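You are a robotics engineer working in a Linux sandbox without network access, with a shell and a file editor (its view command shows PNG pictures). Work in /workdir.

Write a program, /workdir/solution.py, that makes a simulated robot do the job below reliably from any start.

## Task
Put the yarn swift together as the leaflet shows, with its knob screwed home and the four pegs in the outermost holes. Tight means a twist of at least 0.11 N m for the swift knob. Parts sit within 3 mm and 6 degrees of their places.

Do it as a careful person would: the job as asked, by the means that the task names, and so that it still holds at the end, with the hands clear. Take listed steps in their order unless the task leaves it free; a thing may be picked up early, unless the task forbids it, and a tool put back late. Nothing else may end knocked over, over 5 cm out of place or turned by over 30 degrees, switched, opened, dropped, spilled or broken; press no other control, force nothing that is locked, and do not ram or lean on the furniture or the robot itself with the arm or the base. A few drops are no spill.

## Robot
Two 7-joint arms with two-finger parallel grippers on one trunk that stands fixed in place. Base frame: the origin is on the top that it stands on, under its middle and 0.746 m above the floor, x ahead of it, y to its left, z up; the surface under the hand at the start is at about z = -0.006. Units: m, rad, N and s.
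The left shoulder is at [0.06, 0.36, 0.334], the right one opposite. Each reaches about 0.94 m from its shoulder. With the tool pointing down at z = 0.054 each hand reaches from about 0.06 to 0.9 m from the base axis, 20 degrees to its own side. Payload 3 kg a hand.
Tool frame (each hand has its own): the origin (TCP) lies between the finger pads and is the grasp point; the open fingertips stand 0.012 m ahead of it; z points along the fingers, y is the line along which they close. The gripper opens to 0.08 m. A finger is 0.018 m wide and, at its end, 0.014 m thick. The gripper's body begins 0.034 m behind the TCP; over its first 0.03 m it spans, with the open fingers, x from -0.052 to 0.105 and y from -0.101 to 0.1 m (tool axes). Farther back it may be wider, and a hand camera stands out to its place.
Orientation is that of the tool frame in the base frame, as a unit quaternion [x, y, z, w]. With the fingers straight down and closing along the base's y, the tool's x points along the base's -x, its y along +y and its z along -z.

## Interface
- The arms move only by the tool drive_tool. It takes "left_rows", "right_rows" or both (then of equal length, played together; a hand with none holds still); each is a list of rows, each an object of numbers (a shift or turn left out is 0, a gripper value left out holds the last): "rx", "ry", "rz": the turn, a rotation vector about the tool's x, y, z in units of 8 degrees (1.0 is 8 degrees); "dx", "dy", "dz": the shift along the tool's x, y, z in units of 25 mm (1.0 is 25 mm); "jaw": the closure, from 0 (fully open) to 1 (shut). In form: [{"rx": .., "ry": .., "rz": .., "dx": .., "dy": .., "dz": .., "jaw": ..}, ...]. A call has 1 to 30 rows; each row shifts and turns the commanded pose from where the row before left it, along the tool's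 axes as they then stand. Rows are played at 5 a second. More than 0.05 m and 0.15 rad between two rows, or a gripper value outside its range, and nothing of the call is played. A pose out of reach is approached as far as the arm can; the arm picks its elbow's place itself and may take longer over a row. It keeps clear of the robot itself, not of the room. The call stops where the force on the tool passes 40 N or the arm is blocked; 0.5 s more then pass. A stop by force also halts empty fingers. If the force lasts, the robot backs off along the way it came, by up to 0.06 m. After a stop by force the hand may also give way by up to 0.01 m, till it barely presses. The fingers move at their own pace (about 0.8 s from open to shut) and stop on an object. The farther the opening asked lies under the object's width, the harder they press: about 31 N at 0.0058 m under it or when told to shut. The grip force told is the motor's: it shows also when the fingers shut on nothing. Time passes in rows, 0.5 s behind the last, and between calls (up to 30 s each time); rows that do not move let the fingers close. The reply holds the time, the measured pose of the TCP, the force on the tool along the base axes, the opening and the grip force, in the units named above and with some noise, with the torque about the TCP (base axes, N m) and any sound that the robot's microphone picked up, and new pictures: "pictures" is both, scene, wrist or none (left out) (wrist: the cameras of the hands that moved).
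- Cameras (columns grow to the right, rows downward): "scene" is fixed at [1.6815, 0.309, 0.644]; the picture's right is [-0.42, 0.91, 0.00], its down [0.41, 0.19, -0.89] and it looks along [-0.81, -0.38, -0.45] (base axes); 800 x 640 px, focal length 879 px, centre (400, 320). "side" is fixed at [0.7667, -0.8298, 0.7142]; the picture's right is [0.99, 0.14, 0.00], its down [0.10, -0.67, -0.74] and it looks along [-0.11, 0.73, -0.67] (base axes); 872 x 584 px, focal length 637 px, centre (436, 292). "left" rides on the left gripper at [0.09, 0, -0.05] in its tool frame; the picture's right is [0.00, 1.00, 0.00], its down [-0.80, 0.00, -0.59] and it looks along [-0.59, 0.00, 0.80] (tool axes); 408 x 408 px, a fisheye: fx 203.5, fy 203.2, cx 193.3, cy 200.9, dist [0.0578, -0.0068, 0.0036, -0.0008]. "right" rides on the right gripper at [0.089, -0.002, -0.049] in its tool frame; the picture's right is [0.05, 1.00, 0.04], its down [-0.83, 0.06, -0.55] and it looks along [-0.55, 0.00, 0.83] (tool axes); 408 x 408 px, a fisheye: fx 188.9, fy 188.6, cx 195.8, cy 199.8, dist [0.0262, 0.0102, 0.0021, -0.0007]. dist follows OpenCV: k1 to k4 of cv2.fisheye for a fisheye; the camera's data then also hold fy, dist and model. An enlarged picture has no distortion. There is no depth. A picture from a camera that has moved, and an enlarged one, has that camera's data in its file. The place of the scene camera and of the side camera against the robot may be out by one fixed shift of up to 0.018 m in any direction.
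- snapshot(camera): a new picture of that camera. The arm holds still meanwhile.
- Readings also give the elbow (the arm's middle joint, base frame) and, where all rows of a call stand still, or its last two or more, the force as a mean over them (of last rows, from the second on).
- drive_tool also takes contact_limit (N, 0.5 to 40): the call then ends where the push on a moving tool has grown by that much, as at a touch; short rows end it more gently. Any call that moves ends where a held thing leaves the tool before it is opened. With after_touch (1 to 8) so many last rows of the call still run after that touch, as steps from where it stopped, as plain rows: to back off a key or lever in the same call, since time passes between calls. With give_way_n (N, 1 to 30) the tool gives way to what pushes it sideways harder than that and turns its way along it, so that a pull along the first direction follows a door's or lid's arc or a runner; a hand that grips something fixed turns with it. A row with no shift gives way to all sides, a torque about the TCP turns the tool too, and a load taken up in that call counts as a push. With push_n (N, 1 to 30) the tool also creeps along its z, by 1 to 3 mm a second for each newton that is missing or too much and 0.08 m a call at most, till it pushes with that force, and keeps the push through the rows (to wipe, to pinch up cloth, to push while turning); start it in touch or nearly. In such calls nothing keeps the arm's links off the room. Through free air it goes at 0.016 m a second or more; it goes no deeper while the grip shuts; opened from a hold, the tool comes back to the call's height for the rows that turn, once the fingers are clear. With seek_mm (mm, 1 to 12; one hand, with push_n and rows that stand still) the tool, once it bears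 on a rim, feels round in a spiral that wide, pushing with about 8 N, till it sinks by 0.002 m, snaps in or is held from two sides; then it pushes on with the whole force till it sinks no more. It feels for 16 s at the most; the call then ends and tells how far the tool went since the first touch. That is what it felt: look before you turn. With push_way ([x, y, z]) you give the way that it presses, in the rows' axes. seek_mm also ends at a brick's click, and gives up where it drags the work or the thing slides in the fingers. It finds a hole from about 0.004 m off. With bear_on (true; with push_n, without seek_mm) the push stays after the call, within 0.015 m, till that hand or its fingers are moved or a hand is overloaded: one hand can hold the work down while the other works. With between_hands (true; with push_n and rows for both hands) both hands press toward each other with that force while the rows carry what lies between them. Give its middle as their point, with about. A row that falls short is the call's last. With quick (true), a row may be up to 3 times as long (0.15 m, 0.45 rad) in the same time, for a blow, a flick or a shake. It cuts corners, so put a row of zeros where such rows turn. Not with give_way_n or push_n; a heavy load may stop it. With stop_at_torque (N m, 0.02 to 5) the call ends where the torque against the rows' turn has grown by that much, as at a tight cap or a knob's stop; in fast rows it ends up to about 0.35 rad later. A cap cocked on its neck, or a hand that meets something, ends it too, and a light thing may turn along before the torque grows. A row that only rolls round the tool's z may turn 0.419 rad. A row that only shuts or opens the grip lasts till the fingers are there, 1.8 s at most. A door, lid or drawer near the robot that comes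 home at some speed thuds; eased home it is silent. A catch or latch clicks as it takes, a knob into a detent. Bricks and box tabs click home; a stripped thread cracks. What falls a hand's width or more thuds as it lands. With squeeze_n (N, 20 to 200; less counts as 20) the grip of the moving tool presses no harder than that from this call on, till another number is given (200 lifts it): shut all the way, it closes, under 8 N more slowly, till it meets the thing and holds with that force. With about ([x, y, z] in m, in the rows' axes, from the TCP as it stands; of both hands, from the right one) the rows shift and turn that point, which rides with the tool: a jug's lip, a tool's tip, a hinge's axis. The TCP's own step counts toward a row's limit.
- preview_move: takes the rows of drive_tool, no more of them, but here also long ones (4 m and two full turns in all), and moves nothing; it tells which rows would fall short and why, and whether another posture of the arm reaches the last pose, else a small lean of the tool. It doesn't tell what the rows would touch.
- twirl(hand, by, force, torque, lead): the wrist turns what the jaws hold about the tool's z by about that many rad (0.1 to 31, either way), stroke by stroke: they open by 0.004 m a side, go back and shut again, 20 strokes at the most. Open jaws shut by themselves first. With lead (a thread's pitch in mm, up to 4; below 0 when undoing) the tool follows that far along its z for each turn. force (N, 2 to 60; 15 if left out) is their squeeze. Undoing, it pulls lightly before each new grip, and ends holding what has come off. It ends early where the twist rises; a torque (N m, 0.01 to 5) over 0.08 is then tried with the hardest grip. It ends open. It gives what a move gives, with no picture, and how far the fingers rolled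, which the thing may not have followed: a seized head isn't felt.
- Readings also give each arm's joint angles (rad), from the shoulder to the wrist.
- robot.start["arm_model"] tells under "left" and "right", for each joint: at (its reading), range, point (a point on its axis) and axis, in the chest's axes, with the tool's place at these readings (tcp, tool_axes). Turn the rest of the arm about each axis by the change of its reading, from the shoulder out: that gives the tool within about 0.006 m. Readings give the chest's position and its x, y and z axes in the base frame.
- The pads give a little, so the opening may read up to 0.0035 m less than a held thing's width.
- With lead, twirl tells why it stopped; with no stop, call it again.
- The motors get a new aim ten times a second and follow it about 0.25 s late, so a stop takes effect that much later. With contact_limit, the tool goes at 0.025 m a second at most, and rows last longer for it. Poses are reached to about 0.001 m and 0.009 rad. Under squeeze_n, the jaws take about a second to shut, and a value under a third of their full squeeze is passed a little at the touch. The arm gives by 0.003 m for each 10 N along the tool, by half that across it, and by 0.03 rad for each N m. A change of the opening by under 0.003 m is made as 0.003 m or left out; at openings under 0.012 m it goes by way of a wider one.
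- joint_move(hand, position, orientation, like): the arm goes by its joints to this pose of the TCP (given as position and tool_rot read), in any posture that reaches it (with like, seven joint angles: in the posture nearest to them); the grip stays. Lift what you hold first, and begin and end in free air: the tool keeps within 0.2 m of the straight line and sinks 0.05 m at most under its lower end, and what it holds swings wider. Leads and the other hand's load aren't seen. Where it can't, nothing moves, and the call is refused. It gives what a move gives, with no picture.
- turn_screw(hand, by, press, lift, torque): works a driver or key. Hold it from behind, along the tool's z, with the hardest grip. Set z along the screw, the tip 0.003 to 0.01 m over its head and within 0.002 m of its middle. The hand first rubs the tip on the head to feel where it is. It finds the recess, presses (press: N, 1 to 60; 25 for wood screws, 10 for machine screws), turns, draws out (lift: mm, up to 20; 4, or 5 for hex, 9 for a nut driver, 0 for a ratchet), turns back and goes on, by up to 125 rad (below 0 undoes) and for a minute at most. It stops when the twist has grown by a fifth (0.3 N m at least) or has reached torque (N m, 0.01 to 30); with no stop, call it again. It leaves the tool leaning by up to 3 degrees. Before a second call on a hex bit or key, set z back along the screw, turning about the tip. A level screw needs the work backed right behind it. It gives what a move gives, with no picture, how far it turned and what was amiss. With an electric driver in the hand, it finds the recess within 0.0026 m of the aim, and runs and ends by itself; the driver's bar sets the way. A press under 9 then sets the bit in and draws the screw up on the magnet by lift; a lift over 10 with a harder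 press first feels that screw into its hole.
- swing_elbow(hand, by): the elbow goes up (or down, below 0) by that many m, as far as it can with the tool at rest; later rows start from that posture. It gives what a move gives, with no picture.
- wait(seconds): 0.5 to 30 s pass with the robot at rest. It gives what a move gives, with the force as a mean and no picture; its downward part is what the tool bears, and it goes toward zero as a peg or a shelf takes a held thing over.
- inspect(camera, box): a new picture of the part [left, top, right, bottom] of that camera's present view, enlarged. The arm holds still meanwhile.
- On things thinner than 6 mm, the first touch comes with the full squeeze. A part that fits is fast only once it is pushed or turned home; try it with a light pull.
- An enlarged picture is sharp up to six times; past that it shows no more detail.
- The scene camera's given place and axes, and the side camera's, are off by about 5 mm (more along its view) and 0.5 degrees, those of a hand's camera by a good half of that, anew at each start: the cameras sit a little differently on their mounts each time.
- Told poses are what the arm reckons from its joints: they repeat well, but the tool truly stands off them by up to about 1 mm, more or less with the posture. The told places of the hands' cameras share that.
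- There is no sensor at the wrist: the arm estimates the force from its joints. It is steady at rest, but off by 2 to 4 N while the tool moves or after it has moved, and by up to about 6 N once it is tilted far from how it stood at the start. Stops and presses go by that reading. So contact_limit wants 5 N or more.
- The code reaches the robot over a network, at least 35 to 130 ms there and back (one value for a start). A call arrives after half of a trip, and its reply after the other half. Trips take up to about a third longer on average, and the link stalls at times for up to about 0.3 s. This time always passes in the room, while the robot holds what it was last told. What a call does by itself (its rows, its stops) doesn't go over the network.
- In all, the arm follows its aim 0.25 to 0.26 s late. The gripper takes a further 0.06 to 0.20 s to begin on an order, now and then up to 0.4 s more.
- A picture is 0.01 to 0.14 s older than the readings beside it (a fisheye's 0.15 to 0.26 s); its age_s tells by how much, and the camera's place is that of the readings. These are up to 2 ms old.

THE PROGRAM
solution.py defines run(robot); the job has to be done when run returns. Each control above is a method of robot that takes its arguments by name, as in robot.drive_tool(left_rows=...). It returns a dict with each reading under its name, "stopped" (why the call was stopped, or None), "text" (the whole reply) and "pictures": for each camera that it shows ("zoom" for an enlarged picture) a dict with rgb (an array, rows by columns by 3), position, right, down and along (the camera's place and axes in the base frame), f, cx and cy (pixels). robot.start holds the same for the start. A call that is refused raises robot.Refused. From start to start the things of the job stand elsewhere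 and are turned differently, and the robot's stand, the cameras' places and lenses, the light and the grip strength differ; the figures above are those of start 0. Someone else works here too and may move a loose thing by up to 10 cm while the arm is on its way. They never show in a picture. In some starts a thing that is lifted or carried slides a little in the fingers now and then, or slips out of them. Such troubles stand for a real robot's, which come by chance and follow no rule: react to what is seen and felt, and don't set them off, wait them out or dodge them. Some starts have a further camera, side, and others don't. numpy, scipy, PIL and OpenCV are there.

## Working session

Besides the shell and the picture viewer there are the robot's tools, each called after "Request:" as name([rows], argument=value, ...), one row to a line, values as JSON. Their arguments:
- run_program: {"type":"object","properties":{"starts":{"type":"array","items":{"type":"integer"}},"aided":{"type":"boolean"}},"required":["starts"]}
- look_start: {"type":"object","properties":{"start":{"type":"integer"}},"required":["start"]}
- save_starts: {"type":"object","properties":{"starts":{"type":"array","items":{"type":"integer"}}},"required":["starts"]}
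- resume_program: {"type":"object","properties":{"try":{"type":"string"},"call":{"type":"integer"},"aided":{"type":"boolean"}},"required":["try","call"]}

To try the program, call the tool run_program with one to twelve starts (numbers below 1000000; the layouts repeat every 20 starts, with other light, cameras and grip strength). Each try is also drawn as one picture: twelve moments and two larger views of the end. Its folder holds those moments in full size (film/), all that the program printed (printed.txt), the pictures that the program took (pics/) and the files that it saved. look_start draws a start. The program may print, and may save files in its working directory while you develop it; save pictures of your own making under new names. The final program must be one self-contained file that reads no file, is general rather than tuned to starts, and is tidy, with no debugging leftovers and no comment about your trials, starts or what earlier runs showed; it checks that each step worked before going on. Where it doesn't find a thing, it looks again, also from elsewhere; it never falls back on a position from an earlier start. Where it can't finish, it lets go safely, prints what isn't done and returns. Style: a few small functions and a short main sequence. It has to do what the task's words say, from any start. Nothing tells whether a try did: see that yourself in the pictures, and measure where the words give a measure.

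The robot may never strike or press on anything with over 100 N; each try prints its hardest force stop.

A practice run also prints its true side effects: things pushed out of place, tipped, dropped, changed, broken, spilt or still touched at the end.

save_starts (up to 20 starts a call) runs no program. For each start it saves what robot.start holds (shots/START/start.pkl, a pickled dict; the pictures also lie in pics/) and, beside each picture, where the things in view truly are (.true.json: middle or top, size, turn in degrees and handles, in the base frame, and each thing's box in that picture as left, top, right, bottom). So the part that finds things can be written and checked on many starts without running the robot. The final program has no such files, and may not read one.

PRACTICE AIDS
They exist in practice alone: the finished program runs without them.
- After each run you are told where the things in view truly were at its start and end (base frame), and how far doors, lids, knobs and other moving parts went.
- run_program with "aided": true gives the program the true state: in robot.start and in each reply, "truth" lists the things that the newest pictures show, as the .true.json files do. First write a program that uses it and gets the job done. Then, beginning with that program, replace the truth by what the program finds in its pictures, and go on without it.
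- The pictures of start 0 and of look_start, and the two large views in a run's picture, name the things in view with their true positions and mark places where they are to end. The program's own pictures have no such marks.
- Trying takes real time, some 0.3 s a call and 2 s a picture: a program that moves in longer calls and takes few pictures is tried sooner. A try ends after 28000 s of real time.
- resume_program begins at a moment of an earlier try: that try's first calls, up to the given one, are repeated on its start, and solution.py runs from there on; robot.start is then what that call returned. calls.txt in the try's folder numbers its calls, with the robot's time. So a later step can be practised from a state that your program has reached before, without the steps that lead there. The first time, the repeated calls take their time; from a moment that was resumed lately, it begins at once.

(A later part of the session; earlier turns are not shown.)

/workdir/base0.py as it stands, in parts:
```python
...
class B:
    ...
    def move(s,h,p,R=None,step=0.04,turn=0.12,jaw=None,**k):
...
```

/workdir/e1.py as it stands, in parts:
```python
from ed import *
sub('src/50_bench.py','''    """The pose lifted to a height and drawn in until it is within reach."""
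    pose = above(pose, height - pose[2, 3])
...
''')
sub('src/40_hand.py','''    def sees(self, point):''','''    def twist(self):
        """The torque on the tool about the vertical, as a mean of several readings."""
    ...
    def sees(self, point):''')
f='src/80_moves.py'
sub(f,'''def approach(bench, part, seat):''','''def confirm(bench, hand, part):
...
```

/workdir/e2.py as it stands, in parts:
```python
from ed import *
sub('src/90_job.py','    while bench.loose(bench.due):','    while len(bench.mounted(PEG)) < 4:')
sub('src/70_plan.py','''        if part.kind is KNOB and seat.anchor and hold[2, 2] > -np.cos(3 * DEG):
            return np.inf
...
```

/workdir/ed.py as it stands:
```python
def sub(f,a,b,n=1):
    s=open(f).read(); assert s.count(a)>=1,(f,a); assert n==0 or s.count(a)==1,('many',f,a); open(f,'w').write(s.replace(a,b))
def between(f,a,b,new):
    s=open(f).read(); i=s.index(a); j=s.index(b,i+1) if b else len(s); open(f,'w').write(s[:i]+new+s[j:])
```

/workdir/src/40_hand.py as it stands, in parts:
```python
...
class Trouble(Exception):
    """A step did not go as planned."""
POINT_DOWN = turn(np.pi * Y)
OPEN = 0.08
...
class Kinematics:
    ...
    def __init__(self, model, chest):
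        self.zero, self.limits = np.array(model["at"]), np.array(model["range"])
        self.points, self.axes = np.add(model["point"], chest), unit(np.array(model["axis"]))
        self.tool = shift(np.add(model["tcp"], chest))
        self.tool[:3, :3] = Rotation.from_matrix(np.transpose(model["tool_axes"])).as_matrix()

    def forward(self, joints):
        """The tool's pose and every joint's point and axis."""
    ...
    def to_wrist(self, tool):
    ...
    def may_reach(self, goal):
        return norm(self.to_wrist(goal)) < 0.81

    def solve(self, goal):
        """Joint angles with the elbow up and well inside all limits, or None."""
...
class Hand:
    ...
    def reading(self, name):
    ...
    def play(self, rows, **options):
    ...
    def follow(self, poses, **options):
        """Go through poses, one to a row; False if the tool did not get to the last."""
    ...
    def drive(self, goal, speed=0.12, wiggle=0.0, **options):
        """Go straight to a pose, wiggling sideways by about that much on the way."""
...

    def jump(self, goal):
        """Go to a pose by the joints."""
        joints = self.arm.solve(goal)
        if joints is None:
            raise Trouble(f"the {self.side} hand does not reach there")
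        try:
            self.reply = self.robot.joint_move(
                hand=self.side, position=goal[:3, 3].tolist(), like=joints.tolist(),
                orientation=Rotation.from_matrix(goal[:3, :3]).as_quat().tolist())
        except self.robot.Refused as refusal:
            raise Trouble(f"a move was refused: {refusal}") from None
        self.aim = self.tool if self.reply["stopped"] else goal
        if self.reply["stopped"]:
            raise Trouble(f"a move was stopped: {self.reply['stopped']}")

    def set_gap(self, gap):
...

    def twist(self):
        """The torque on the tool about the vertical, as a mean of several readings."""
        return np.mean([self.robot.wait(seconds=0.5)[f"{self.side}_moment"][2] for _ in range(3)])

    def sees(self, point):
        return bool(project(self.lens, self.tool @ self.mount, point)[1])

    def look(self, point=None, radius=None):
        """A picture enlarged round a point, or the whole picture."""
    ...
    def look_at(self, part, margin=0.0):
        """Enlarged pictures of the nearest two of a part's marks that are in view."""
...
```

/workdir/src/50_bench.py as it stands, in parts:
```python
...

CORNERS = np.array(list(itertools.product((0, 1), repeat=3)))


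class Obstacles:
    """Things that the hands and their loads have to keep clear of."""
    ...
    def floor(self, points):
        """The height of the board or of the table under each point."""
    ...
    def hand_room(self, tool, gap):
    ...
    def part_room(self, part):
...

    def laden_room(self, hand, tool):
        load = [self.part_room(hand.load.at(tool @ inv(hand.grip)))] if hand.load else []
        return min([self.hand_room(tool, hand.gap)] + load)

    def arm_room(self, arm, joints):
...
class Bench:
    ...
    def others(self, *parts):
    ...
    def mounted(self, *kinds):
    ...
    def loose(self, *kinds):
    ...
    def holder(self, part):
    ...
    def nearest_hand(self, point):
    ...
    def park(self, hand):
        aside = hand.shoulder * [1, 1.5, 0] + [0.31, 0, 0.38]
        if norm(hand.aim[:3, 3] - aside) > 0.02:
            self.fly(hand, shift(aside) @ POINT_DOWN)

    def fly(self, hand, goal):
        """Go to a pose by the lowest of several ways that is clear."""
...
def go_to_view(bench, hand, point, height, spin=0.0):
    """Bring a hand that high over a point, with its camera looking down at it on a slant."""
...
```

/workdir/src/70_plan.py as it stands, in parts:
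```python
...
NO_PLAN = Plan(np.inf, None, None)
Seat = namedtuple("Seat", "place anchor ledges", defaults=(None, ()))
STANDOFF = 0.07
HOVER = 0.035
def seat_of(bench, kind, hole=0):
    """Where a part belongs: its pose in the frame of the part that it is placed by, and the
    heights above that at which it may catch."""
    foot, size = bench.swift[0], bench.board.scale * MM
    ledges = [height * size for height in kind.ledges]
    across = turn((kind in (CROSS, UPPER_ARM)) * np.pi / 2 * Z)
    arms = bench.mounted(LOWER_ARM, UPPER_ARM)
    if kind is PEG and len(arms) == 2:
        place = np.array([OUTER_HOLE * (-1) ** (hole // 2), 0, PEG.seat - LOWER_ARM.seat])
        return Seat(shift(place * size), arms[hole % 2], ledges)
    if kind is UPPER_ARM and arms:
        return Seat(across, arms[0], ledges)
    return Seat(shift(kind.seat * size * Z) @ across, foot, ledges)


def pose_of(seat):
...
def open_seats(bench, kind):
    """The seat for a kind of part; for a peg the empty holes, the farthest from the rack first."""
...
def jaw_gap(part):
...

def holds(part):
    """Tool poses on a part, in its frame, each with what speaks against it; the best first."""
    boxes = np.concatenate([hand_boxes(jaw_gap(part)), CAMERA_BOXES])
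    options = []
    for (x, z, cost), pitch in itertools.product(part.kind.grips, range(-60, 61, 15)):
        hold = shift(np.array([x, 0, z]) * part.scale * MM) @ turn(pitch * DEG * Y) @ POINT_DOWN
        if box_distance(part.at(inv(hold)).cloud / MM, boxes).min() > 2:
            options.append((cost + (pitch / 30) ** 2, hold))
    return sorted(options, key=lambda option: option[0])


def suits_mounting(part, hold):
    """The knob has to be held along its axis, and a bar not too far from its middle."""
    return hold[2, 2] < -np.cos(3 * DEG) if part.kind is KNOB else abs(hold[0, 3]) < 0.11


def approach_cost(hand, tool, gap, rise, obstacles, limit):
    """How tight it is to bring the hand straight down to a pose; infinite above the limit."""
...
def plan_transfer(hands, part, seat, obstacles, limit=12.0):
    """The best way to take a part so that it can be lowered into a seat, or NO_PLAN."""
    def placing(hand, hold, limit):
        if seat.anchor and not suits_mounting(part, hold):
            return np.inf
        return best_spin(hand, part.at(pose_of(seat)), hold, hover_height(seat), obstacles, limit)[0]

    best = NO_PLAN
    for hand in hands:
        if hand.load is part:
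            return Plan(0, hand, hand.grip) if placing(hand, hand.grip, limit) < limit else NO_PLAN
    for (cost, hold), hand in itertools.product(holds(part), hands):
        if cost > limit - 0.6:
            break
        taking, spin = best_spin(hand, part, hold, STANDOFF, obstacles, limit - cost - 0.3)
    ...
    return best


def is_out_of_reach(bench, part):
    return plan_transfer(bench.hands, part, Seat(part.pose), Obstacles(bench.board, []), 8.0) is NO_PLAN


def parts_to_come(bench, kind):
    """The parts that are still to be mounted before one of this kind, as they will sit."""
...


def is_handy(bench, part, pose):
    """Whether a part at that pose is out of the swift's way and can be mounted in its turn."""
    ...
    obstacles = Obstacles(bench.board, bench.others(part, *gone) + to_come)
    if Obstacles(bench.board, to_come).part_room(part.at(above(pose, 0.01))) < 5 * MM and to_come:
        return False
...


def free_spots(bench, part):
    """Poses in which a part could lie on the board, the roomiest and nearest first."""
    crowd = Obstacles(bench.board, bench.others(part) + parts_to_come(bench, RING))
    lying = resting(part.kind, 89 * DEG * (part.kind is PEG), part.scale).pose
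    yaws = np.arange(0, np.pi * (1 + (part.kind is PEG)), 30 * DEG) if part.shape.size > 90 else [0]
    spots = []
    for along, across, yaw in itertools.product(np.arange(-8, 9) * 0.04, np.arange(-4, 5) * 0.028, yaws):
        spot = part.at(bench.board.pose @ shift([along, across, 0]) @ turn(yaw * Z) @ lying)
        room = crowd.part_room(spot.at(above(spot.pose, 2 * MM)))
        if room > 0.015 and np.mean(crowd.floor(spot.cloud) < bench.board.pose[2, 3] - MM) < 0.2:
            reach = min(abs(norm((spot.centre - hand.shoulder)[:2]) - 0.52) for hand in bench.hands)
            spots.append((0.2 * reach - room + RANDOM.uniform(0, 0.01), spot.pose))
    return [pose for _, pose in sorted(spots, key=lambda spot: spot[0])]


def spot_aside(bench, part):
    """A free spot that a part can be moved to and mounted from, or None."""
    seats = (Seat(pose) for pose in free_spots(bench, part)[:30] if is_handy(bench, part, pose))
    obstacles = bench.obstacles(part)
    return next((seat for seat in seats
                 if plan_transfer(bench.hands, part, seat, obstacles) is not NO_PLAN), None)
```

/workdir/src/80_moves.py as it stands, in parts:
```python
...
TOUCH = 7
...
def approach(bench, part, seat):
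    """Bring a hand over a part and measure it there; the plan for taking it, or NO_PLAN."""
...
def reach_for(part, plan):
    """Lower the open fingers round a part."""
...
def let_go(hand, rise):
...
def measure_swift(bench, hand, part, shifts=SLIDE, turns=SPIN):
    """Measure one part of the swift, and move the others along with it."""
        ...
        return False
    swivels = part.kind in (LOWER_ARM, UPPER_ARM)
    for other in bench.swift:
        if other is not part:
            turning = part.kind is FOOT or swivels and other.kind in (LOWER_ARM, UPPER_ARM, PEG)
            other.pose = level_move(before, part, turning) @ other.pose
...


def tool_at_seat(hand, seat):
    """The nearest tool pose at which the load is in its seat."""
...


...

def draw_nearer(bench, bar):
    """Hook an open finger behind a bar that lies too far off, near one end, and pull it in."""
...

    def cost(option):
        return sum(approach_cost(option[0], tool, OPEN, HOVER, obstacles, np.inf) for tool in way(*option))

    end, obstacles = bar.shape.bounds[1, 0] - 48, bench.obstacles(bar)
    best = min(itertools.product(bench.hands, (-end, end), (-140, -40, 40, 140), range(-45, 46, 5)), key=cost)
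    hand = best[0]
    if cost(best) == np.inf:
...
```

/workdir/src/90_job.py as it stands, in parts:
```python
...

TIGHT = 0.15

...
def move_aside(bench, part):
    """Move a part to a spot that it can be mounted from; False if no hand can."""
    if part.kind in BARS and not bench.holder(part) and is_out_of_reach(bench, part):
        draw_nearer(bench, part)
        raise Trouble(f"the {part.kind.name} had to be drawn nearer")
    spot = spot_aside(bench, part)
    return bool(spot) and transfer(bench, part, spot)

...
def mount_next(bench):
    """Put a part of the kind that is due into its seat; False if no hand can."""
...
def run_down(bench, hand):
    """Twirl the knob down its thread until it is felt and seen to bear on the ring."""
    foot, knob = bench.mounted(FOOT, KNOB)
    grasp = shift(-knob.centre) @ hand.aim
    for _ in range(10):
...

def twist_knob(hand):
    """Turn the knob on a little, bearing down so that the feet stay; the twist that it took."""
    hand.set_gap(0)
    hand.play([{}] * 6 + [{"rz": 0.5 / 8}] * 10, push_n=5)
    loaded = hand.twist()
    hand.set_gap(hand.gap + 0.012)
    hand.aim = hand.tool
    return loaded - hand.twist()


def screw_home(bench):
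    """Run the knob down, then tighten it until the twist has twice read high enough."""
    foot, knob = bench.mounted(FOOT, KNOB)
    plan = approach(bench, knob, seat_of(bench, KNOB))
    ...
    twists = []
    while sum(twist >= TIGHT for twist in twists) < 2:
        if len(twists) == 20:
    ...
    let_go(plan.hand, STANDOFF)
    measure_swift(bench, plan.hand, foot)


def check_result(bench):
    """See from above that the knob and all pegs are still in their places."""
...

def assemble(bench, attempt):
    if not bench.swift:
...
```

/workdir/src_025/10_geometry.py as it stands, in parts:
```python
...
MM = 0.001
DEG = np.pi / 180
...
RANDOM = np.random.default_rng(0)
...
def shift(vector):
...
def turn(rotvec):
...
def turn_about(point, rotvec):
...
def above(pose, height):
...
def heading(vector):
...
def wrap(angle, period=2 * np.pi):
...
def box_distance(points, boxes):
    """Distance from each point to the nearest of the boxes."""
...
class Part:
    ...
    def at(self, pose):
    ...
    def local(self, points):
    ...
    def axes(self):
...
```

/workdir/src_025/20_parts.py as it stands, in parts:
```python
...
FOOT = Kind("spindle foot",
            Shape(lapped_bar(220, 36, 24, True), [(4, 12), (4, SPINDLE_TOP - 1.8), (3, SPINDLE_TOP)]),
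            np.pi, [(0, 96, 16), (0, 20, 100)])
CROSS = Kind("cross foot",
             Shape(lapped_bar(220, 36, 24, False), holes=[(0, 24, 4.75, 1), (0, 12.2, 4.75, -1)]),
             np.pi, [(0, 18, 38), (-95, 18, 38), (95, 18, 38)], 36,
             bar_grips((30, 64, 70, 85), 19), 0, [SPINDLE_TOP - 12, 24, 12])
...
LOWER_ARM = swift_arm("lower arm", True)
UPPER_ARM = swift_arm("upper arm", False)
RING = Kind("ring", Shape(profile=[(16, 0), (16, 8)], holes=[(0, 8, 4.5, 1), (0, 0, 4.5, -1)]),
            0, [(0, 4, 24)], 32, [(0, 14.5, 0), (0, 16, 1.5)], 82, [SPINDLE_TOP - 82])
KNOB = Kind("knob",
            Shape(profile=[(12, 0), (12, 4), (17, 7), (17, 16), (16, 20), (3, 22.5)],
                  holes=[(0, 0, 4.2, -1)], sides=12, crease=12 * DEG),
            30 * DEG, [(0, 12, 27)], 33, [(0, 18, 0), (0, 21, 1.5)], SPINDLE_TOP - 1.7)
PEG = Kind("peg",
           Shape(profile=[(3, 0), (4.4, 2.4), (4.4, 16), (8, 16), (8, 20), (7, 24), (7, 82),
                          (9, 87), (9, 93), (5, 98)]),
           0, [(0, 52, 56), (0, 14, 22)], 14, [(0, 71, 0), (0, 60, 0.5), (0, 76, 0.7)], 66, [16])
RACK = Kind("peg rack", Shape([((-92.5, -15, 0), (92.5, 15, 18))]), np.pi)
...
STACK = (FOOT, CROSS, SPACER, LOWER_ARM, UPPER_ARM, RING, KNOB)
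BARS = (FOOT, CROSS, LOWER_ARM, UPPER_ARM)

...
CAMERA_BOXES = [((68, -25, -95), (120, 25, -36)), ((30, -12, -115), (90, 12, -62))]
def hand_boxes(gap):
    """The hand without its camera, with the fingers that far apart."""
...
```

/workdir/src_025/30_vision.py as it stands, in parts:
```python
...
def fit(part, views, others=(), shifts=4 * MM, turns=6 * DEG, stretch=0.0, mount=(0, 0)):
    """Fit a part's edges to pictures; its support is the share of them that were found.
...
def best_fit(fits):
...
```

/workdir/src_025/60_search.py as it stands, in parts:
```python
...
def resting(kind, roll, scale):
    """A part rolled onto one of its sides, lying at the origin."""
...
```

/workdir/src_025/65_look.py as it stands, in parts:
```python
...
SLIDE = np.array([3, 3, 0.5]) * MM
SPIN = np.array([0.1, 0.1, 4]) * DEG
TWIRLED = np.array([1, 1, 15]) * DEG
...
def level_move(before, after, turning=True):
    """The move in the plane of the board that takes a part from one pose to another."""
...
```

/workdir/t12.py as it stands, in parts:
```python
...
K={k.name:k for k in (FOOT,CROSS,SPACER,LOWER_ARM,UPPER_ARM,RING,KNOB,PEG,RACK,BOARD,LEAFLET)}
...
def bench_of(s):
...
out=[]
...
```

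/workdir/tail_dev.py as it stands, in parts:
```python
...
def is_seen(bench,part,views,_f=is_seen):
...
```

```bash
cd /workdir && cat > e3.py <<'E'
from ed import *
f='src/40_hand.py'
sub(f,'''        self.tool[:3, :3] = Rotation.from_matrix(np.transpose(model["tool_axes"])).as_matrix()
''','''        self.tool[:3, :3] = Rotation.from_matrix(np.transpose(model["tool_axes"])).as_matrix()
        self.parking = self.points[0] * [1, 1.5, 0] + [0.31, 0, 0.38]
''')
sub(f,'''        return norm(self.to_wrist(goal)) < 0.81
''','''        to_other_hand = self.parking * [1, -1, 1] - goal[:3, 3]
        return norm(self.to_wrist(goal)) < 0.81 and norm(to_other_hand[:2]) > 0.24
''')
between(f,'    def jump(self, goal):','        self.aim = self.tool if self.reply','''    def jump(self, goal, splits=2):
        """Go to a pose by the joints, in halves if the swing is too wide for one move."""
        joints = self.arm.solve(goal)
        if joints is None:
            raise Trouble(f"the {self.side} hand does not reach there")
        try:
            self.reply = self.robot.joint_move(
                hand=self.side, position=goal[:3, 3].tolist(), like=joints.tolist(),
                orientation=Rotation.from_matrix(goal[:3, :3]).as_quat().tolist())
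        except self.robot.Refused as refusal:
            if not splits:
                raise Trouble(f"a move was refused ({refusal})") from None
            self.jump(self.arm.forward((self.reading("joint angles") + joints) / 2)[0], splits - 1)
            return self.jump(goal, splits - 1)
''')
between(f,'    def twist(self):','    def sees','')
f='src/50_bench.py'
sub(f,'''    def laden_room(''','''    def lift_rooms(self, part):
        return [self.part_room(part.at(above(part.pose, height))) for height in np.arange(0.003, LIFT, 0.024)]

    def covers(self, part):
        """Whether a part that lies free would strike something when it is lifted."""
        rooms = self.lift_rooms(part)
        return rooms[0] > 0 and min(rooms) < min(3 * MM, 0.7 * rooms[0])

    def laden_room(''')
sub(f,'''repeat=3)))
''','''repeat=3)))
LIFT = 0.11
''')
sub(f,'''        aside = hand.shoulder * [1, 1.5, 0] + [0.31, 0, 0.38]
        if norm(hand.aim[:3, 3] - aside) > 0.02:
            self.fly(hand, shift(aside) @ POINT_DOWN)
''','''        if norm(hand.aim[:3, 3] - hand.arm.parking) > 0.02:
            self.fly(hand, shift(hand.arm.parking) @ POINT_DOWN)
''')
f='src/20_parts.py'
sub(f,'(0, 76, 0.7)], 66','(0, 76, 0.7), (0, 35, 3)],\n           66')
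sub(f,'BARS = (FOOT, CROSS, LOWER_ARM, UPPER_ARM)','ARMS = (LOWER_ARM, UPPER_ARM)\nBARS = (FOOT, CROSS, *ARMS)')
f='src/70_plan.py'
sub(f,'bench.mounted(LOWER_ARM, UPPER_ARM)','bench.mounted(*ARMS)')
between(f,'def holds(part):','def suits_mounting','''def is_fallen(part):
    return part.kind not in BARS and part.axes[2, 2] < 0.8


def grasp_frames(part, floor):
    """Upright frames at a part's grasp points, in its own frame, each with its cost."""
    for x, z, cost in part.kind.grips:
        if not is_fallen(part):
            yield shift(np.array([x, 0, z]) * part.scale * MM), cost
            continue
        point = part.point([x, 0, z])
        point[2] = max(point[2], floor(point) + 16.5 * MM)
        for yaw in heading(part.axes[:, 2]) + np.array([0, np.pi]):
            yield inv(part.pose) @ shift(point) @ turn(yaw * Z), cost


def holds(part, floor):
    """Tool poses on a part, in its frame, each with what speaks against it; the best first."""
    boxes = np.concatenate([hand_boxes(jaw_gap(part)), CAMERA_BOXES])
    options = []
    for (frame, cost), pitch in itertools.product(grasp_frames(part, floor), range(-60, 61, 15)):
        hold = frame @ turn(pitch * DEG * Y) @ POINT_DOWN
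        if box_distance(part.at(inv(hold)).cloud / MM, boxes).min() > 2:
            options.append((cost + (pitch / 30) ** 2, hold))
    return sorted(options, key=lambda option: option[0])


''')
sub(f,'''    """The knob has to be held along its axis, and a bar not too far from its middle."""
    return hold[2, 2] < -np.cos(3 * DEG) if part.kind is KNOB else abs(hold[0, 3]) < 0.11
''','''    """A part has to be held from above, near its middle, and the knob along its axis."""
    return hold[2, 2] < -np.cos((3 if part.kind is KNOB else 65) * DEG) and abs(hold[0, 3]) < 0.11
''')
sub(f,'''    for (cost, hold), hand in itertools.product(holds(part), hands):
''','''    if obstacles.covers(part):
        return NO_PLAN
    for (cost, hold), hand in itertools.product(holds(part, obstacles.floor), hands):
''')
sub(f,'''    if Obstacles(bench.board, to_come).part_room(part.at(above(pose, 0.01))) < 5 * MM and to_come:''','''    if min(Obstacles(bench.board, to_come).lift_rooms(part.at(pose))) < 6 * MM:''')
between(f,'def is_out_of_reach','def parts_to_come','''def can_take(bench, part, things):
    """Whether a hand could pick a part up from among those things."""
    return plan_transfer(bench.hands, part, Seat(part.pose), Obstacles(bench.board, things)) is not NO_PLAN


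def swivel_to_free(bench, part):
    """An angle by which the mounted arms can be turned so that a part can be taken, or None."""
    rotor = bench.mounted(*ARMS, PEG)
    for angle in np.array([0, 15, -15, 30, -30, 45, -45]) * DEG:
        turned = [other.at(turn_about(bench.swift[0].centre, angle * Z) @ other.pose) for other in rotor]
        if can_take(bench, part, bench.others(part, *rotor) + turned):
            return angle
    return None


''')
between(f,'def free_spots',None,'''def free_spots(bench, part):
    """Poses in which a part could lie on the board, the roomiest and nearest first."""
    crowd = Obstacles(bench.board, bench.others(part) + parts_to_come(bench, RING))
    lying = resting(part.kind, 89 * DEG * (part.kind is PEG), part.scale).pose
    yaws = np.arange(0, np.pi * (1 + is_fallen(part)), 30 * DEG) if part.kind in BARS or is_fallen(part) else [0]
    spots = []
    for along, across, yaw in itertools.product(np.arange(-8, 9) * 0.04, np.arange(-4, 5) * 0.028, yaws):
        spot = part.at(bench.board.pose @ shift([along, across, 0]) @ turn(yaw * Z) @ lying)
        room = crowd.part_room(spot.at(above(spot.pose, 2 * MM)))
        if room > 0.015 and np.mean(crowd.floor(spot.cloud) < bench.board.pose[2, 3] - MM) < 0.2:
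            reach = min(abs(norm((spot.centre - hand.shoulder)[:2]) - 0.52) for hand in bench.hands)
            spots.append((0.2 * reach - min(crowd.lift_rooms(spot)) + RANDOM.uniform(0, 0.01), spot.pose))
    return [pose for _, pose in sorted(spots, key=lambda spot: spot[0])]


def spot_aside(bench, part):
    """A free spot that a part can be moved to and mounted from, or None.

    A fallen knob that cannot be stood up in one go is set down leaning, to topple further."""
    spots, obstacles = free_spots(bench, part)[:30], bench.obstacles(part)
    for lean in (30, 110) if is_fallen(part) and part.kind is not PEG else (0,):
        for pose in spots:
            seat = Seat(pose @ resting(part.kind, lean * DEG, part.scale).pose)
            if plan_transfer(bench.hands, part, seat, obstacles) is not NO_PLAN and is_handy(bench, part, pose):
                return seat
    return None
''')
f='src/80_moves.py'
sub(f,'0.11','LIFT',0)
sub(f,'''    swivels = part.kind in (LOWER_ARM, UPPER_ARM)
''','')
sub(f,'swivels and other.kind in (LOWER_ARM, UPPER_ARM, PEG)','part.kind in ARMS and other.kind in (*ARMS, PEG)')
sub(f,'def draw_nearer(bench, bar):','''def swivel(bench, angle):
    """Turn the mounted arms about the spindle."""
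    arm, axis = bench.mounted(*ARMS)[-1], bench.swift[0].centre
    plan = approach(bench, arm, Seat(turn_about(axis, angle * Z) @ arm.pose))
    if plan is NO_PLAN:
        raise Trouble("no hand can turn the arms")
    hand = plan.hand
    reach_for(arm, plan)
    hand.set_gap(0)
    turns = [turn_about(arm.centre, step * Z) for step in np.linspace(0, angle, 30)]
    hand.follow([step @ hand.aim for step in turns], contact_limit=TOUCH)
    for part in bench.mounted(*ARMS, PEG):
        part.pose = turns[-1] @ part.pose
    let_go(hand, LIFT)
    measure_swift(bench, hand, arm)


def draw_nearer(bench, bar):''')
f='src/90_job.py'
sub(f,'0.11','LIFT',0)
sub(f,'TIGHT = 0.15','TIGHT = 0.17')
between(f,'    if part.kind in BARS and not bench.holder(part) and is_out','    spot = spot_aside','''    if not bench.holder(part):
        if part.kind in BARS and not can_take(bench, part, []):
            draw_nearer(bench, part)
            raise Trouble(f"the {part.kind.name} had to be drawn nearer")
        if angle := swivel_to_free(bench, part):
            swivel(bench, angle)
''')
between(f,'def twist_knob(hand):','def screw_home','''def twist_knob(hand):
    """Turn the knob on a little, bearing down so that the feet stay; the twist that it took."""
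    turned = hand.aim @ turn(5 * DEG * Z)
    hand.set_gap(0)
    hand.play([{}] * 6 + [{"rz": 0.5 / 8}] * 10, push_n=5)
    loaded = hand.reading("moment")[2]
    hand.set_gap(hand.gap + 0.012)
    twist, hand.aim = loaded - hand.reading("moment")[2], hand.tool
    hand.drive(above(hand.aim, turned[2, 3] - hand.aim[2, 3]))
    return twist


''')
sub(f,'''    turned = hand.aim @ turn(5 * DEG * Z)
''','''    height = hand.tool[2, 3]
''')
sub(f,'turned[2, 3] - hand.aim[2, 3]','height - hand.aim[2, 3]')
sub(f,'has twice read high enough','has read high enough three times')
sub(f,'for twist in twists) < 2:','for twist in twists) < 3:')
between(f,'def check_result','def assemble','''def arms_askew(bench):
    """See that the knob and all pegs are in their places; the angle from the arms to the feet."""
    foot, arm = bench.mounted(FOOT, LOWER_ARM)
    hand = bench.nearest_hand(foot.centre)
    go_to_view(bench, hand, foot.centre, 0.3)
    if not (measure_swift(bench, hand, arm) and measure_feet(bench, hand)):
        raise Trouble("the swift is not where it was")
    for part in bench.mounted(KNOB, PEG):
        if not is_seen(bench, part, hand.look_at(part)):
            raise Trouble(f"a {part.kind.name} has left its place")
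    return wrap(heading(foot.axes[:, 0]) - heading(arm.axes[:, 0]), np.pi)


def check_result(bench):
    """Check the swift by sight, and bring its arms in line with its feet."""
    for _ in range(3):
        if abs(angle := arms_askew(bench)) < 2.5 * DEG:
            return
        swivel(bench, angle)
    raise Trouble("the arms do not stay in line with the feet")


''')
E
python e3.py; cat > t17.py <<'E'
from t12 import *
import re
b=bench_of(1)
for l in open('runs/026_start101/printed.txt'):
    if 'find_leaflet' in l and '<<' in l or 'upper arm [' in l: print(l[:150].strip())
bar=b.loose(UPPER_ARM)[0]; ob=b.obstacles(bar); h=b.hands[1]
def way(hand, x, yaw, pitch):
    tool = shift(bar.point([x, 0, 19])) @ turn((heading(bar.axes[:, 0]) + yaw * DEG) * Z)
    tool = tool @ turn(pitch * DEG * Y) @ POINT_DOWN
    inward = np.sign(bar.local(hand.shoulder)[1]) * bar.axes[:, 1] * [1, 1, 0]
    return tool, shift(0.045 * inward) @ tool
for x in (110,117,125):
  for yaw in (-140,-40,30,40,140):
    for pitch in range(-45,46,5):
        w=way(h,x,yaw,pitch); q=[h.arm.solve(t) for t in w]
        if q[0] is not None: print(x,yaw,pitch,[round(ob.hand_room(t,OPEN)/MM) for t in w],[None if j is None else round(ob.arm_room(h.arm,j)/MM) for j in q],[round(approach_cost(h,t,OPEN,HOVER,ob,np.inf),1) for t in w], q[0].round(2))
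E
python t17.py | uniq | tail -30
```

```text
<< find_leaflet 0.88 leaflet [ 488.4 -119.    -7.3] tilt [-28.6   1. ] yaw 87.5 cpu 1.5
<< search 0.94 upper arm [907.8 101.4  -1.1] tilt [-0.1  0.6] yaw 89.0 | 0.36 upper arm [975.3  79.9  -2. ] tilt [-13.5   1.8] yaw 78.9 cpu 1.4
110 -140 -45 [0, 0] [4, 1] [inf, inf] [ 0.13  1.4   0.    0.76  1.01  0.6  -1.5 ]
110 -140 -40 [0, 0] [16, 6] [inf, inf] [ 0.13  1.42  0.    0.72  0.83  0.63 -1.35]
110 -140 -35 [0, 0] [30, 14] [inf, inf] [ 0.13  1.46  0.    0.62  0.66  0.7  -1.19]
110 40 35 [47, 8] [30, 14] [np.float64(2.8), inf] [0.13 1.46 0.   0.62 0.66 0.7  1.96]
110 40 40 [43, 8] [16, 6] [np.float64(1.1), inf] [0.13 1.42 0.   0.71 0.83 0.63 1.8 ]
110 40 45 [38, 8] [4, 1] [inf, inf] [0.13 1.4  0.   0.76 1.01 0.6  1.64]
117 -140 -45 [0, 0] [9, 5] [inf, inf] [ 0.12  1.39  0.    0.77  1.02  0.61 -1.52]
117 -140 -40 [0, 0] [21, 10] [inf, inf] [ 0.12  1.41  0.    0.73  0.84  0.63 -1.36]
117 -140 -35 [0, 0] [33, 18] [inf, inf] [ 0.12  1.45  0.    0.64  0.66  0.69 -1.2 ]
117 40 35 [49, 12] [33, 18] [np.float64(2.0), np.float64(1.2)] [0.12 1.45 0.   0.64 0.66 0.7  1.94]
117 40 40 [47, 12] [21, 10] [np.float64(1.0), inf] [0.12 1.41 0.   0.73 0.84 0.63 1.78]
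117 40 45 [38, 12] [9, 5] [inf, inf] [0.12 1.39 0.   0.77 1.02 0.61 1.63]
125 -140 -45 [0, 0] [15, 10] [inf, inf] [ 0.11  1.39  0.    0.78  1.02  0.61 -1.53]
125 -140 -40 [0, 0] [26, 15] [inf, inf] [ 0.11  1.4   0.    0.74  0.85  0.64 -1.37]
125 -140 -35 [0, 0] [37, 22] [inf, inf] [ 0.11  1.44  0.    0.66  0.67  0.69 -1.22]
125 40 35 [53, 17] [37, 22] [np.float64(1.6), np.float64(1.0)] [0.11 1.44 0.   0.66 0.67 0.69 1.92]
125 40 40 [49, 16] [26, 15] [np.float64(1.0), inf] [0.11 1.4  0.   0.74 0.85 0.64 1.77]
125 40 45 [38, 12] [15, 10] [np.float64(0.9), inf] [0.11 1.39 0.   0.78 1.02 0.61 1.61]
```

```bash
cd /workdir && cat > e4.py <<'E'
from ed import *
f='src/80_moves.py'
between(f,'''        tool = shift(bar.point([x, 0, 19]))''','    def cost(option):','''        frame = shift(bar.point([x, 0, 19])) @ turn((heading(bar.axes[:, 0]) + yaw * DEG) * Z)
        pull = shift(0.05 * np.sign(bar.local(hand.shoulder)[1]) * bar.axes[:, 1] * [1, 1, 0])
        return [place @ turn(share * pitch * DEG * Y) @ POINT_DOWN
                for place, share in ((frame, 1), (pull @ frame, 0.75))]

''')
between(f,'    end, obstacles = bar.shape.bounds','    hand = best[0]','''    end, obstacles = bar.shape.bounds[1, 0] - 43, bench.obstacles(bar)
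    yaws = (-145, -140, -40, -35, 35, 40, 140, 145)
    best = min(itertools.product(bench.hands, (-end, end), yaws, np.arange(-45, 46, 2.5)), key=cost)
''')
f='src/80_moves.py'
sub(f,'def tool_at_seat(','''def measure_feet(bench, hand):
    """Measure how the feet are turned under the arms."""
    foot, cross = bench.mounted(FOOT, CROSS)
    views = [hand.look(foot.point(20 * Z), 0.12)]
    found = best_fit(fit(foot.at(foot.pose @ turn(yaw * DEG * Z)), views, bench.others(foot, cross), SLIDE, SPIN)
                     for yaw in range(-40, 41, 5))
    if found.support > 0.52:
        cross.pose, foot.pose = level_move(foot, found.part) @ cross.pose, found.part.pose
    return found.support > 0.52


def tool_at_seat(''')
sub('src/90_job.py','''    measure_swift(bench, plan.hand, foot)
''','''    measure_swift(bench, plan.hand, arm, turns=TWIRLED)
''')
sub('src/90_job.py','''    foot, knob = bench.mounted(FOOT, KNOB)
    plan = approach''','''    arm, knob = bench.mounted(UPPER_ARM, KNOB)
    plan = approach''')
E
python e4.py; cat > t17.py <<'E'
from t12 import *
import lib
class Stop(Exception): pass
for k in range(8):
    b=bench_of(1); bar=b.loose(UPPER_ARM)[0]
    d=shift(np.r_[RANDOM.uniform(-1,1,2)*0.004,RANDOM.uniform(-1,1)*0.01])
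    for p in b.things+[b.board]: p.pose=d@p.pose
    def tr(h,g): 
        g=above(g,-STANDOFF); ob=b.obstacles(bar); print(d[:3,3].round(3),h.side,bar.local(g[:3,3]).round(),round(np.arccos(-g[2,2])/DEG),h.arm.solve(g).round(2),round(ob.arm_room(h.arm,h.arm.solve(g))/MM)); raise Stop
    b.travel=tr
    try: draw_nearer(b,bar)
    except Stop: pass
    except Trouble as e: print(d[:3,3],e)
E
python t17.py; (python t12.py 0 1 2 3 4 5 6 7 8 9 > o1.txt 2>&1 & python t12.py 10 11 12 13 14 15 16 18 19 > o2.txt 2>&1; wait); cat o1.txt o2.txt
```

```text
[ 0.001 -0.002 -0.009] left [122.  -0.  19.] 42 [0.12 1.45 0.   0.69 0.92 0.63 1.72] 19
[-0.004  0.003  0.008] left [122.  -0.  19.] 45 [0.1  1.37 0.   0.78 1.01 0.69 1.56] 26
[0.001 0.002 0.001] left [122.  -0.  19.] 42 [0.11 1.4  0.   0.75 0.93 0.63 1.7 ] 18
[ 0.003  0.003 -0.01 ] left [122.  -0.  19.] 42 [0.11 1.47 0.   0.65 0.9  0.65 1.74] 20
[ 0.003 -0.004  0.005] left [122.  -0.  19.] 42 [0.12 1.41 0.   0.73 0.91 0.63 1.72] 19
[-0.003  0.003  0.001] left [122.  -0.  19.] 45 [0.09 1.41 0.   0.73 1.   0.7  1.57] 27
[-0.002 -0.001 -0.009] left [122.  -0.  19.] 42 [0.12 1.42 0.   0.74 0.94 0.62 1.69] 18
[-0.003  0.001  0.003] left [122.  -0.  19.] 45 [0.1  1.4  0.   0.75 1.   0.7  1.57] 27
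0 >KN r1.9 p15|cr l2.3 x83|sp r2.6 p15|lo r2.1 x49|up r3.4 x49 p15|ri r3.6|kn r2.6|pe l1.2|pe r1.2|pe l1.1|pe l0.9 31
1 DRAW|the upper arm had to be drawn nearer|>UP l7.3 x128 p30|>KN r2.0 p15|cr r3.3 x63 p15|sp r2.9 p15|lo r1.5 x49|up r2.3 x32|ri r3.0|kn r1.1|pe r1.3|pe r1.8 p15|pe l1.1|pe l0.9 31
2 >KN r1.4|cr l2.1 x68|sp r2.9 p15|lo r1.7 x49|up r2.3 x49 p15|ri r4.0 p30|kn r1.3|pe l1.3|pe r1.2|pe l0.9|pe l0.8 30
3 >KN r1.4|cr l2.4 x69|sp r2.9 p15|lo r1.7 x49 p15|up l1.7 x49|ri r4.7 p15|kn r1.8|pe l1.3|pe r1.1|pe r1.3 p15|pe l0.9 39
4 >KN r3.4 p15|cr l2.4 x67|sp r2.5|lo r1.9 x48 p15|up r3.0 x86 p15|ri r3.0|kn r1.3|pe l1.1|pe r1.3 p15|pe l1.2|pe l0.8 26
5 >UP r2.3 x50 p15|>KN l1.5 p15|cr r2.8 x64|sp r2.9 p30|lo r1.7 x50|up l1.6 x50|ri r4.0 p15|kn l1.4|pe l1.2|pe r1.5 p15|pe l1.1|pe l0.8 28
6 >KN r1.5|cr l2.2 x68|sp r2.9 p15|lo r1.5 x49|up r2.4 x49 p15|ri r3.9 p30|kn r1.5|pe r1.3|pe r1.3 p15|pe l1.2 p15|pe l1.0 28
7 >KN l1.5|cr r3.8 x85 p15|sp r3.0 p15|lo r1.7 x50|up r2.9 x50 p15|ri r3.7 p15|kn l2.8|pe l1.1|pe r1.3|pe l1.2|pe l0.8 29
8 cr l2.5 x69|sp r3.2 p30|lo r1.7 x49|up l2.6 x49 p15|ri l2.9|kn l1.4|pe l1.2|pe r1.3 p15|pe l1.3 p15|pe l0.9 32
9 >UP r4.8 x47 p15|>KN l1.4|cr l2.5 x80|sp r2.7 p15|lo r3.0 x47|up r2.5 x30|ri r4.8 p15|kn l1.2|pe l1.2|pe r1.3|pe l1.3|pe l0.8 33
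10 >UP r2.7 x47 p15|>KN r1.8 p15|cr l2.3 x81|sp r2.7 p15|lo r1.6 x47|up r2.4 x47 p15|ri r4.1 p30|kn r1.5|pe l1.3|pe r1.2|pe l0.9|pe l0.9 35
11 >UP r4.2 x65 p15|>KN r1.4 p15|cr l4.4 x59|sp r2.3|lo r1.5 x46|up l2.0 x46|ri l6.5|kn r1.5|pe r1.2|pe r1.4 p15|pe l1.1|pe l0.9 33
12 cr l2.9 x66|sp r2.6 p15|lo r1.7 x47|up r2.3 x47 p15|ri r3.0|kn r5.3|pe l1.2|pe r1.3|pe l1.2|pe l0.9 30
13 >UP r3.6 x67 p15|>KN r1.7 p15|cr r4.0 x81 p15|sp l2.5|lo r1.7 x48|up l2.0 x48|ri r3.1|kn l1.2|pe l1.2|pe l1.2 p15|pe l1.3|pe l0.9 37
14 >LO r1.4 x30|>UP r3.4 x46|>KN l2.1|cr r3.9 x79 p15|sp l2.2|lo r2.9 x46|up r1.9 x46|ri r4.9 p15|kn l3.0|pe l1.3|pe r1.3|pe l1.0|pe l0.9 38
15 >UP r2.7 x68 p15|>KN r1.6 p15|cr l2.5 x68|sp r2.8 p15|lo r1.7 x49|up l2.5 x31|ri l3.0|kn r1.9|pe l1.3|pe r1.3|pe l1.2|pe l0.9 31
16 cr l2.4 x67|sp r2.6 p15|lo r1.7 x48|up r3.5 x67|ri r4.0 p30|kn r1.7|pe r1.2|pe r1.3 p15|pe l1.2|pe l0.9 31
18 >SP r1.0|cr l2.4 x81|sp r2.5 p15|lo r2.1 x66|up r2.3 x47 p15|ri r4.7 p15|kn r3.7|pe r1.3|pe r1.2|pe l1.3 p15|pe l1.0 31
19 >KN r1.3|cr l2.4 x80|sp r2.4 p15|lo r2.7 x66 p15|up r2.5 x30|ri r3.2|kn r2.9|pe l1.3 p15|pe r1.3|pe l0.9|pe l0.9 34
```

```bash
cd /workdir && cat > t18.py <<'E'
from t12 import *
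import t12,lib
lib.transfer=transfer; lib.draw_nearer=fake_draw
def fake_swivel(b,angle):
    arm=b.mounted(*ARMS)[-1]; m=turn_about(b.swift[0].centre,angle*Z)
    if plan_transfer(b.hands,arm,Seat(m@arm.pose),b.obstacles(arm)) is NO_PLAN: raise Trouble('NOSWIVEL')
    for p in b.mounted(*ARMS,PEG): p.pose=m@p.pose
    out.append(f'SW{angle/DEG:.0f}')
lib.swivel=fake_swivel
kind=K[sys.argv[1]]; roll=float(sys.argv[2]); n=int(sys.argv[3])
for s in map(int,sys.argv[4:]):
  rg=np.random.default_rng(s)
  for k in range(n):
    b=bench_of(s); out.clear(); t=time.time()
    while b.due is not kind:
        p=b.loose(b.due)[0]; p.pose=pose_of(seat_of(b,b.due)); b.swift.append(p)
    if kind is PEG:
        for _ in range(rg.integers(4)):
            p=b.loose(PEG)[0]; p.pose=pose_of(open_seats(b,PEG)[0]); b.swift.append(p)
    p=b.loose(kind)[0]; a,c=p.centre,pose_of(open_seats(b,kind)[0])[:3,3]; ob=b.obstacles(p)
    while True:
        q=a+(c-a)*np.clip(rg.uniform(-0.3,1.2),0,1)+rg.normal(0,0.05,3); q[2]=ob.floor(q)
        p.pose=shift(q)@turn(rg.uniform(0,6.3)*Z)@resting(kind,roll*DEG,p.scale).pose
        if ob.part_room(p.at(above(p.pose,0.002)))>0.001: break
    d=b.swift[0].local(p.centre)[:2].round(); ok=False
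    try: ok=mount_next(b,p) or move_aside(b,p) and mount_next(b,p)
    except TypeError:
        b.next_parts=lambda:[p]
        try: ok=mount_next(b) or move_aside(b,p) and (is_fallen(p) and kind is not PEG and f'lean {np.arccos(p.pose[2,2])/DEG:.0f}' or mount_next(b))
        except Trouble as e: out.append(str(e))
    print(s,ok,d,b.board.local(q)[:2].round(),'|'.join(o for o in out if 'NONE' not in o),round(time.time()-t),flush=True)
E
(python t18.py peg 89 3 0 1 2 3 4 5 6 > o1.txt 2>&1 & python t18.py peg 89 3 10 11 12 13 14 15 16 > o2.txt 2>&1; wait); cat o1.txt o2.txt
```

```text
0 True [142.  92.] [144. 127.] >PE r3.6 p89|pe r2.5 p59 3
0 True [134. 113.] [136. 147.] pe l8.5 p59 1
0 False [-30. 115.] [-28. 149.]  1
1 False [  41. -161.] [  43. -128.]  2
1 False [159. 103.] [160. 137.]  1
1 False [ -83. -165.] [ -82. -132.]  2
2 False [-202. -124.] [204. 158.]  6
2 True [-50. 160.] [  52. -126.] SW-30|>PE r4.2 p104|pe r2.3 p59 3
2 True [  92. -129.] [-90. 162.] >PE r3.8 p119|pe r2.5 p59 4
3 True [380.  -3.] [382.  31.] pe l2.3 p59 1
3 False [-62. 120.] [-60. 153.] SW-15 3
3 False [133.  88.] [135. 122.]  2
4 True [131. 123.] [132. 158.] >PE r2.0 p104|pe r2.6 p59 3
4 True [131.  91.] [133. 126.] >PE r2.5 p89|pe r2.9 p59 2
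4 True [143.  91.] [144. 126.] >PE r5.7 p104|pe r2.5 p59 3
5 False [134. 101.] [135. 135.]  1
5 False [113. 110.] [114. 145.]  1
5 False [159. 128.] [160. 163.]  1
6 False [-173. -126.] [175. 161.]  7
6 False [ 49. -82.] [-47. 117.]  6
6 False [-394.    5.] [396.  29.]  4
10 True [148.  94.] [150. 128.] >PE r5.1 p89|pe r2.6 p59 2
10 True [108. 100.] [110. 134.] >PE r3.4 p119|pe r2.6 p59 3
10 True [ -34. -196.] [ -32. -162.] SW15|>PE r2.0 p104|pe r4.2 p59 2
11 True [-155. -116.] [157. 149.] >PE r5.8 p119|pe r2.5 p59 4
11 True [  69. -102.] [-67. 135.] SW-15|>PE r6.5 p134|pe r2.5 p59 5
11 True [-369. -129.] [370. 162.] pe l4.0 p59 0
12 True [141.  95.] [143. 130.] >PE r5.2 p89|pe r2.5 p59 3
12 False [  26. -189.] [  29. -155.] SW-15 6
12 True [ -11. -189.] [  -8. -155.] SW15|>PE r3.1 p104|pe r4.2 p59 2
13 False [ 31. 124.] [ 32. 158.] NOSWIVEL 1
13 True [110. 121.] [111. 155.] SW15|>PE l4.3 p104|pe l3.6 p59 6
13 True [366.  50.] [367.  84.] pe l7.7 p59 1
14 False [ -62. -108.] [ 63. 142.]  11
14 False [-350. -128.] [351. 162.]  5
14 True [-131.  -82.] [132. 116.] >PE l9.3 p134|pe r2.2 p59 9
15 True [383.  39.] [384.  74.] pe l2.8 p59 1
15 False [356. 126.] [358. 161.]  0
15 False [ 94. 121.] [ 95. 155.]  7
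16 False [ 59. 118.] [ 62. 151.]  8
16 False [ 44. 109.] [ 47. 143.]  1
16 False [150. 117.] [153. 151.]  10
```

```bash
cd /workdir && python - <<'E'
from ed import *
sub('src/70_plan.py','above(spot.pose, 2 * MM)','above(spot.pose, 3 * MM)')
sub('t18.py','above(p.pose,0.002)','above(p.pose,0.003 if kind is not KNOB else 0.008)')
E
(python t18.py peg 89 3 0 1 2 3 4 5 6 > o1.txt 2>&1 & python t18.py peg 89 3 10 11 12 13 14 15 16 > o2.txt 2>&1; wait); cat o1.txt o2.txt
```

```text
0 True [212. -19.] [215.  15.] SW15|>PE r6.3 p74|pe r4.7 p59 4
0 False [  7. 176.] [  9. 210.] SW30 12
0 False [139.   2.] [141.  37.]  3
1 False [ -61. -180.] [ -60. -147.]  7
1 False [ 38. 121.] [ 39. 155.]  10
1 False [132. -19.] [133.  15.] NOSWIVEL 1
2 True [-162.  -95.] [164. 129.] pe r3.3 p59 1
2 False [-182.   28.] [184.   6.]  9
2 True [162. -45.] [-160.   79.] pe r3.8 p59 1
3 False [311.  43.] [313.  77.]  9
3 True [-158.  -37.] [-156.   -4.] SW-15|>PE r3.3 p104|pe r2.5 p59 5
3 False [-131.  -23.] [-129.   11.]  2
4 True [171. 172.] [172. 207.] pe l4.1 p44 1
4 True [141.  82.] [142. 117.] >PE r5.2 p89|pe r2.2 p59 5
4 False [242.  -7.] [243.  28.]  10
5 True [ 26. 167.] [ 28. 202.] SW15|>PE r2.7 p74|pe r2.3 p59 4
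5 True [277. 187.] [278. 222.] pe l2.4 p59 1
5 True [-152.   36.] [-151.   71.] SW15|>PE r4.6 p134|pe r1.8 p59 4
6 False [-173. -126.] [175. 161.]  11
6 False [-117.  -81.] [119. 115.]  10
6 True [-266.  -17.] [268.  51.] pe l9.0 p59 1
10 True [224.   5.] [227.  39.] SW15|>PE r6.5 p74|pe r4.8 p59 5
10 False [151.  55.] [153.  89.] NOSWIVEL 2
10 False [103.  44.] [105.  78.]  2
11 False [-80. -86.] [ 81. 119.]  12
11 True [-155. -116.] [157. 149.] >PE r5.8 p119|pe r2.5 p59 6
11 True [-398. -113.] [399. 146.] pe l7.2 p59 0
12 True [ 46. 185.] [ 48. 219.] SW15|>PE r5.8 p74|pe r2.2 p59 4
12 True [178. -52.] [180. -18.] SW15|>PE r2.5 p89|pe r2.0 p59 3
12 True [ -9. 193.] [ -7. 227.] SW30|>PE r6.7 p74|pe r2.1 p59 7
13 True [181. -38.] [182.  -4.] >PE l7.1 p119|pe r2.2 p59 6
13 False [149.  24.] [150.  58.]  3
13 False [  97. -112.] [ 98. -78.]  9
14 False [142. -23.] [-141.   56.]  3
14 True [-307. -170.] [308. 205.] pe l2.6 p59 1
14 True [196.  29.] [-195.    5.] pe l4.1 p59 1
15 True [148. -51.] [150. -17.] SW15|>PE r7.0 p74|pe r3.2 p59 5
15 True [-110.  175.] [-109.  208.] >PE r2.5 p104|pe r2.0 p59 4
15 False [364.  36.] [366.  71.]  10
16 False [ 59. 118.] [ 62. 151.]  10
16 True [ 94. 115.] [ 96. 149.] >PE r5.4 p89|pe r2.1 p59 5
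16 True [185.  -7.] [187.  27.] SW30|>PE r3.0 p104|pe r2.8 p59 4
```

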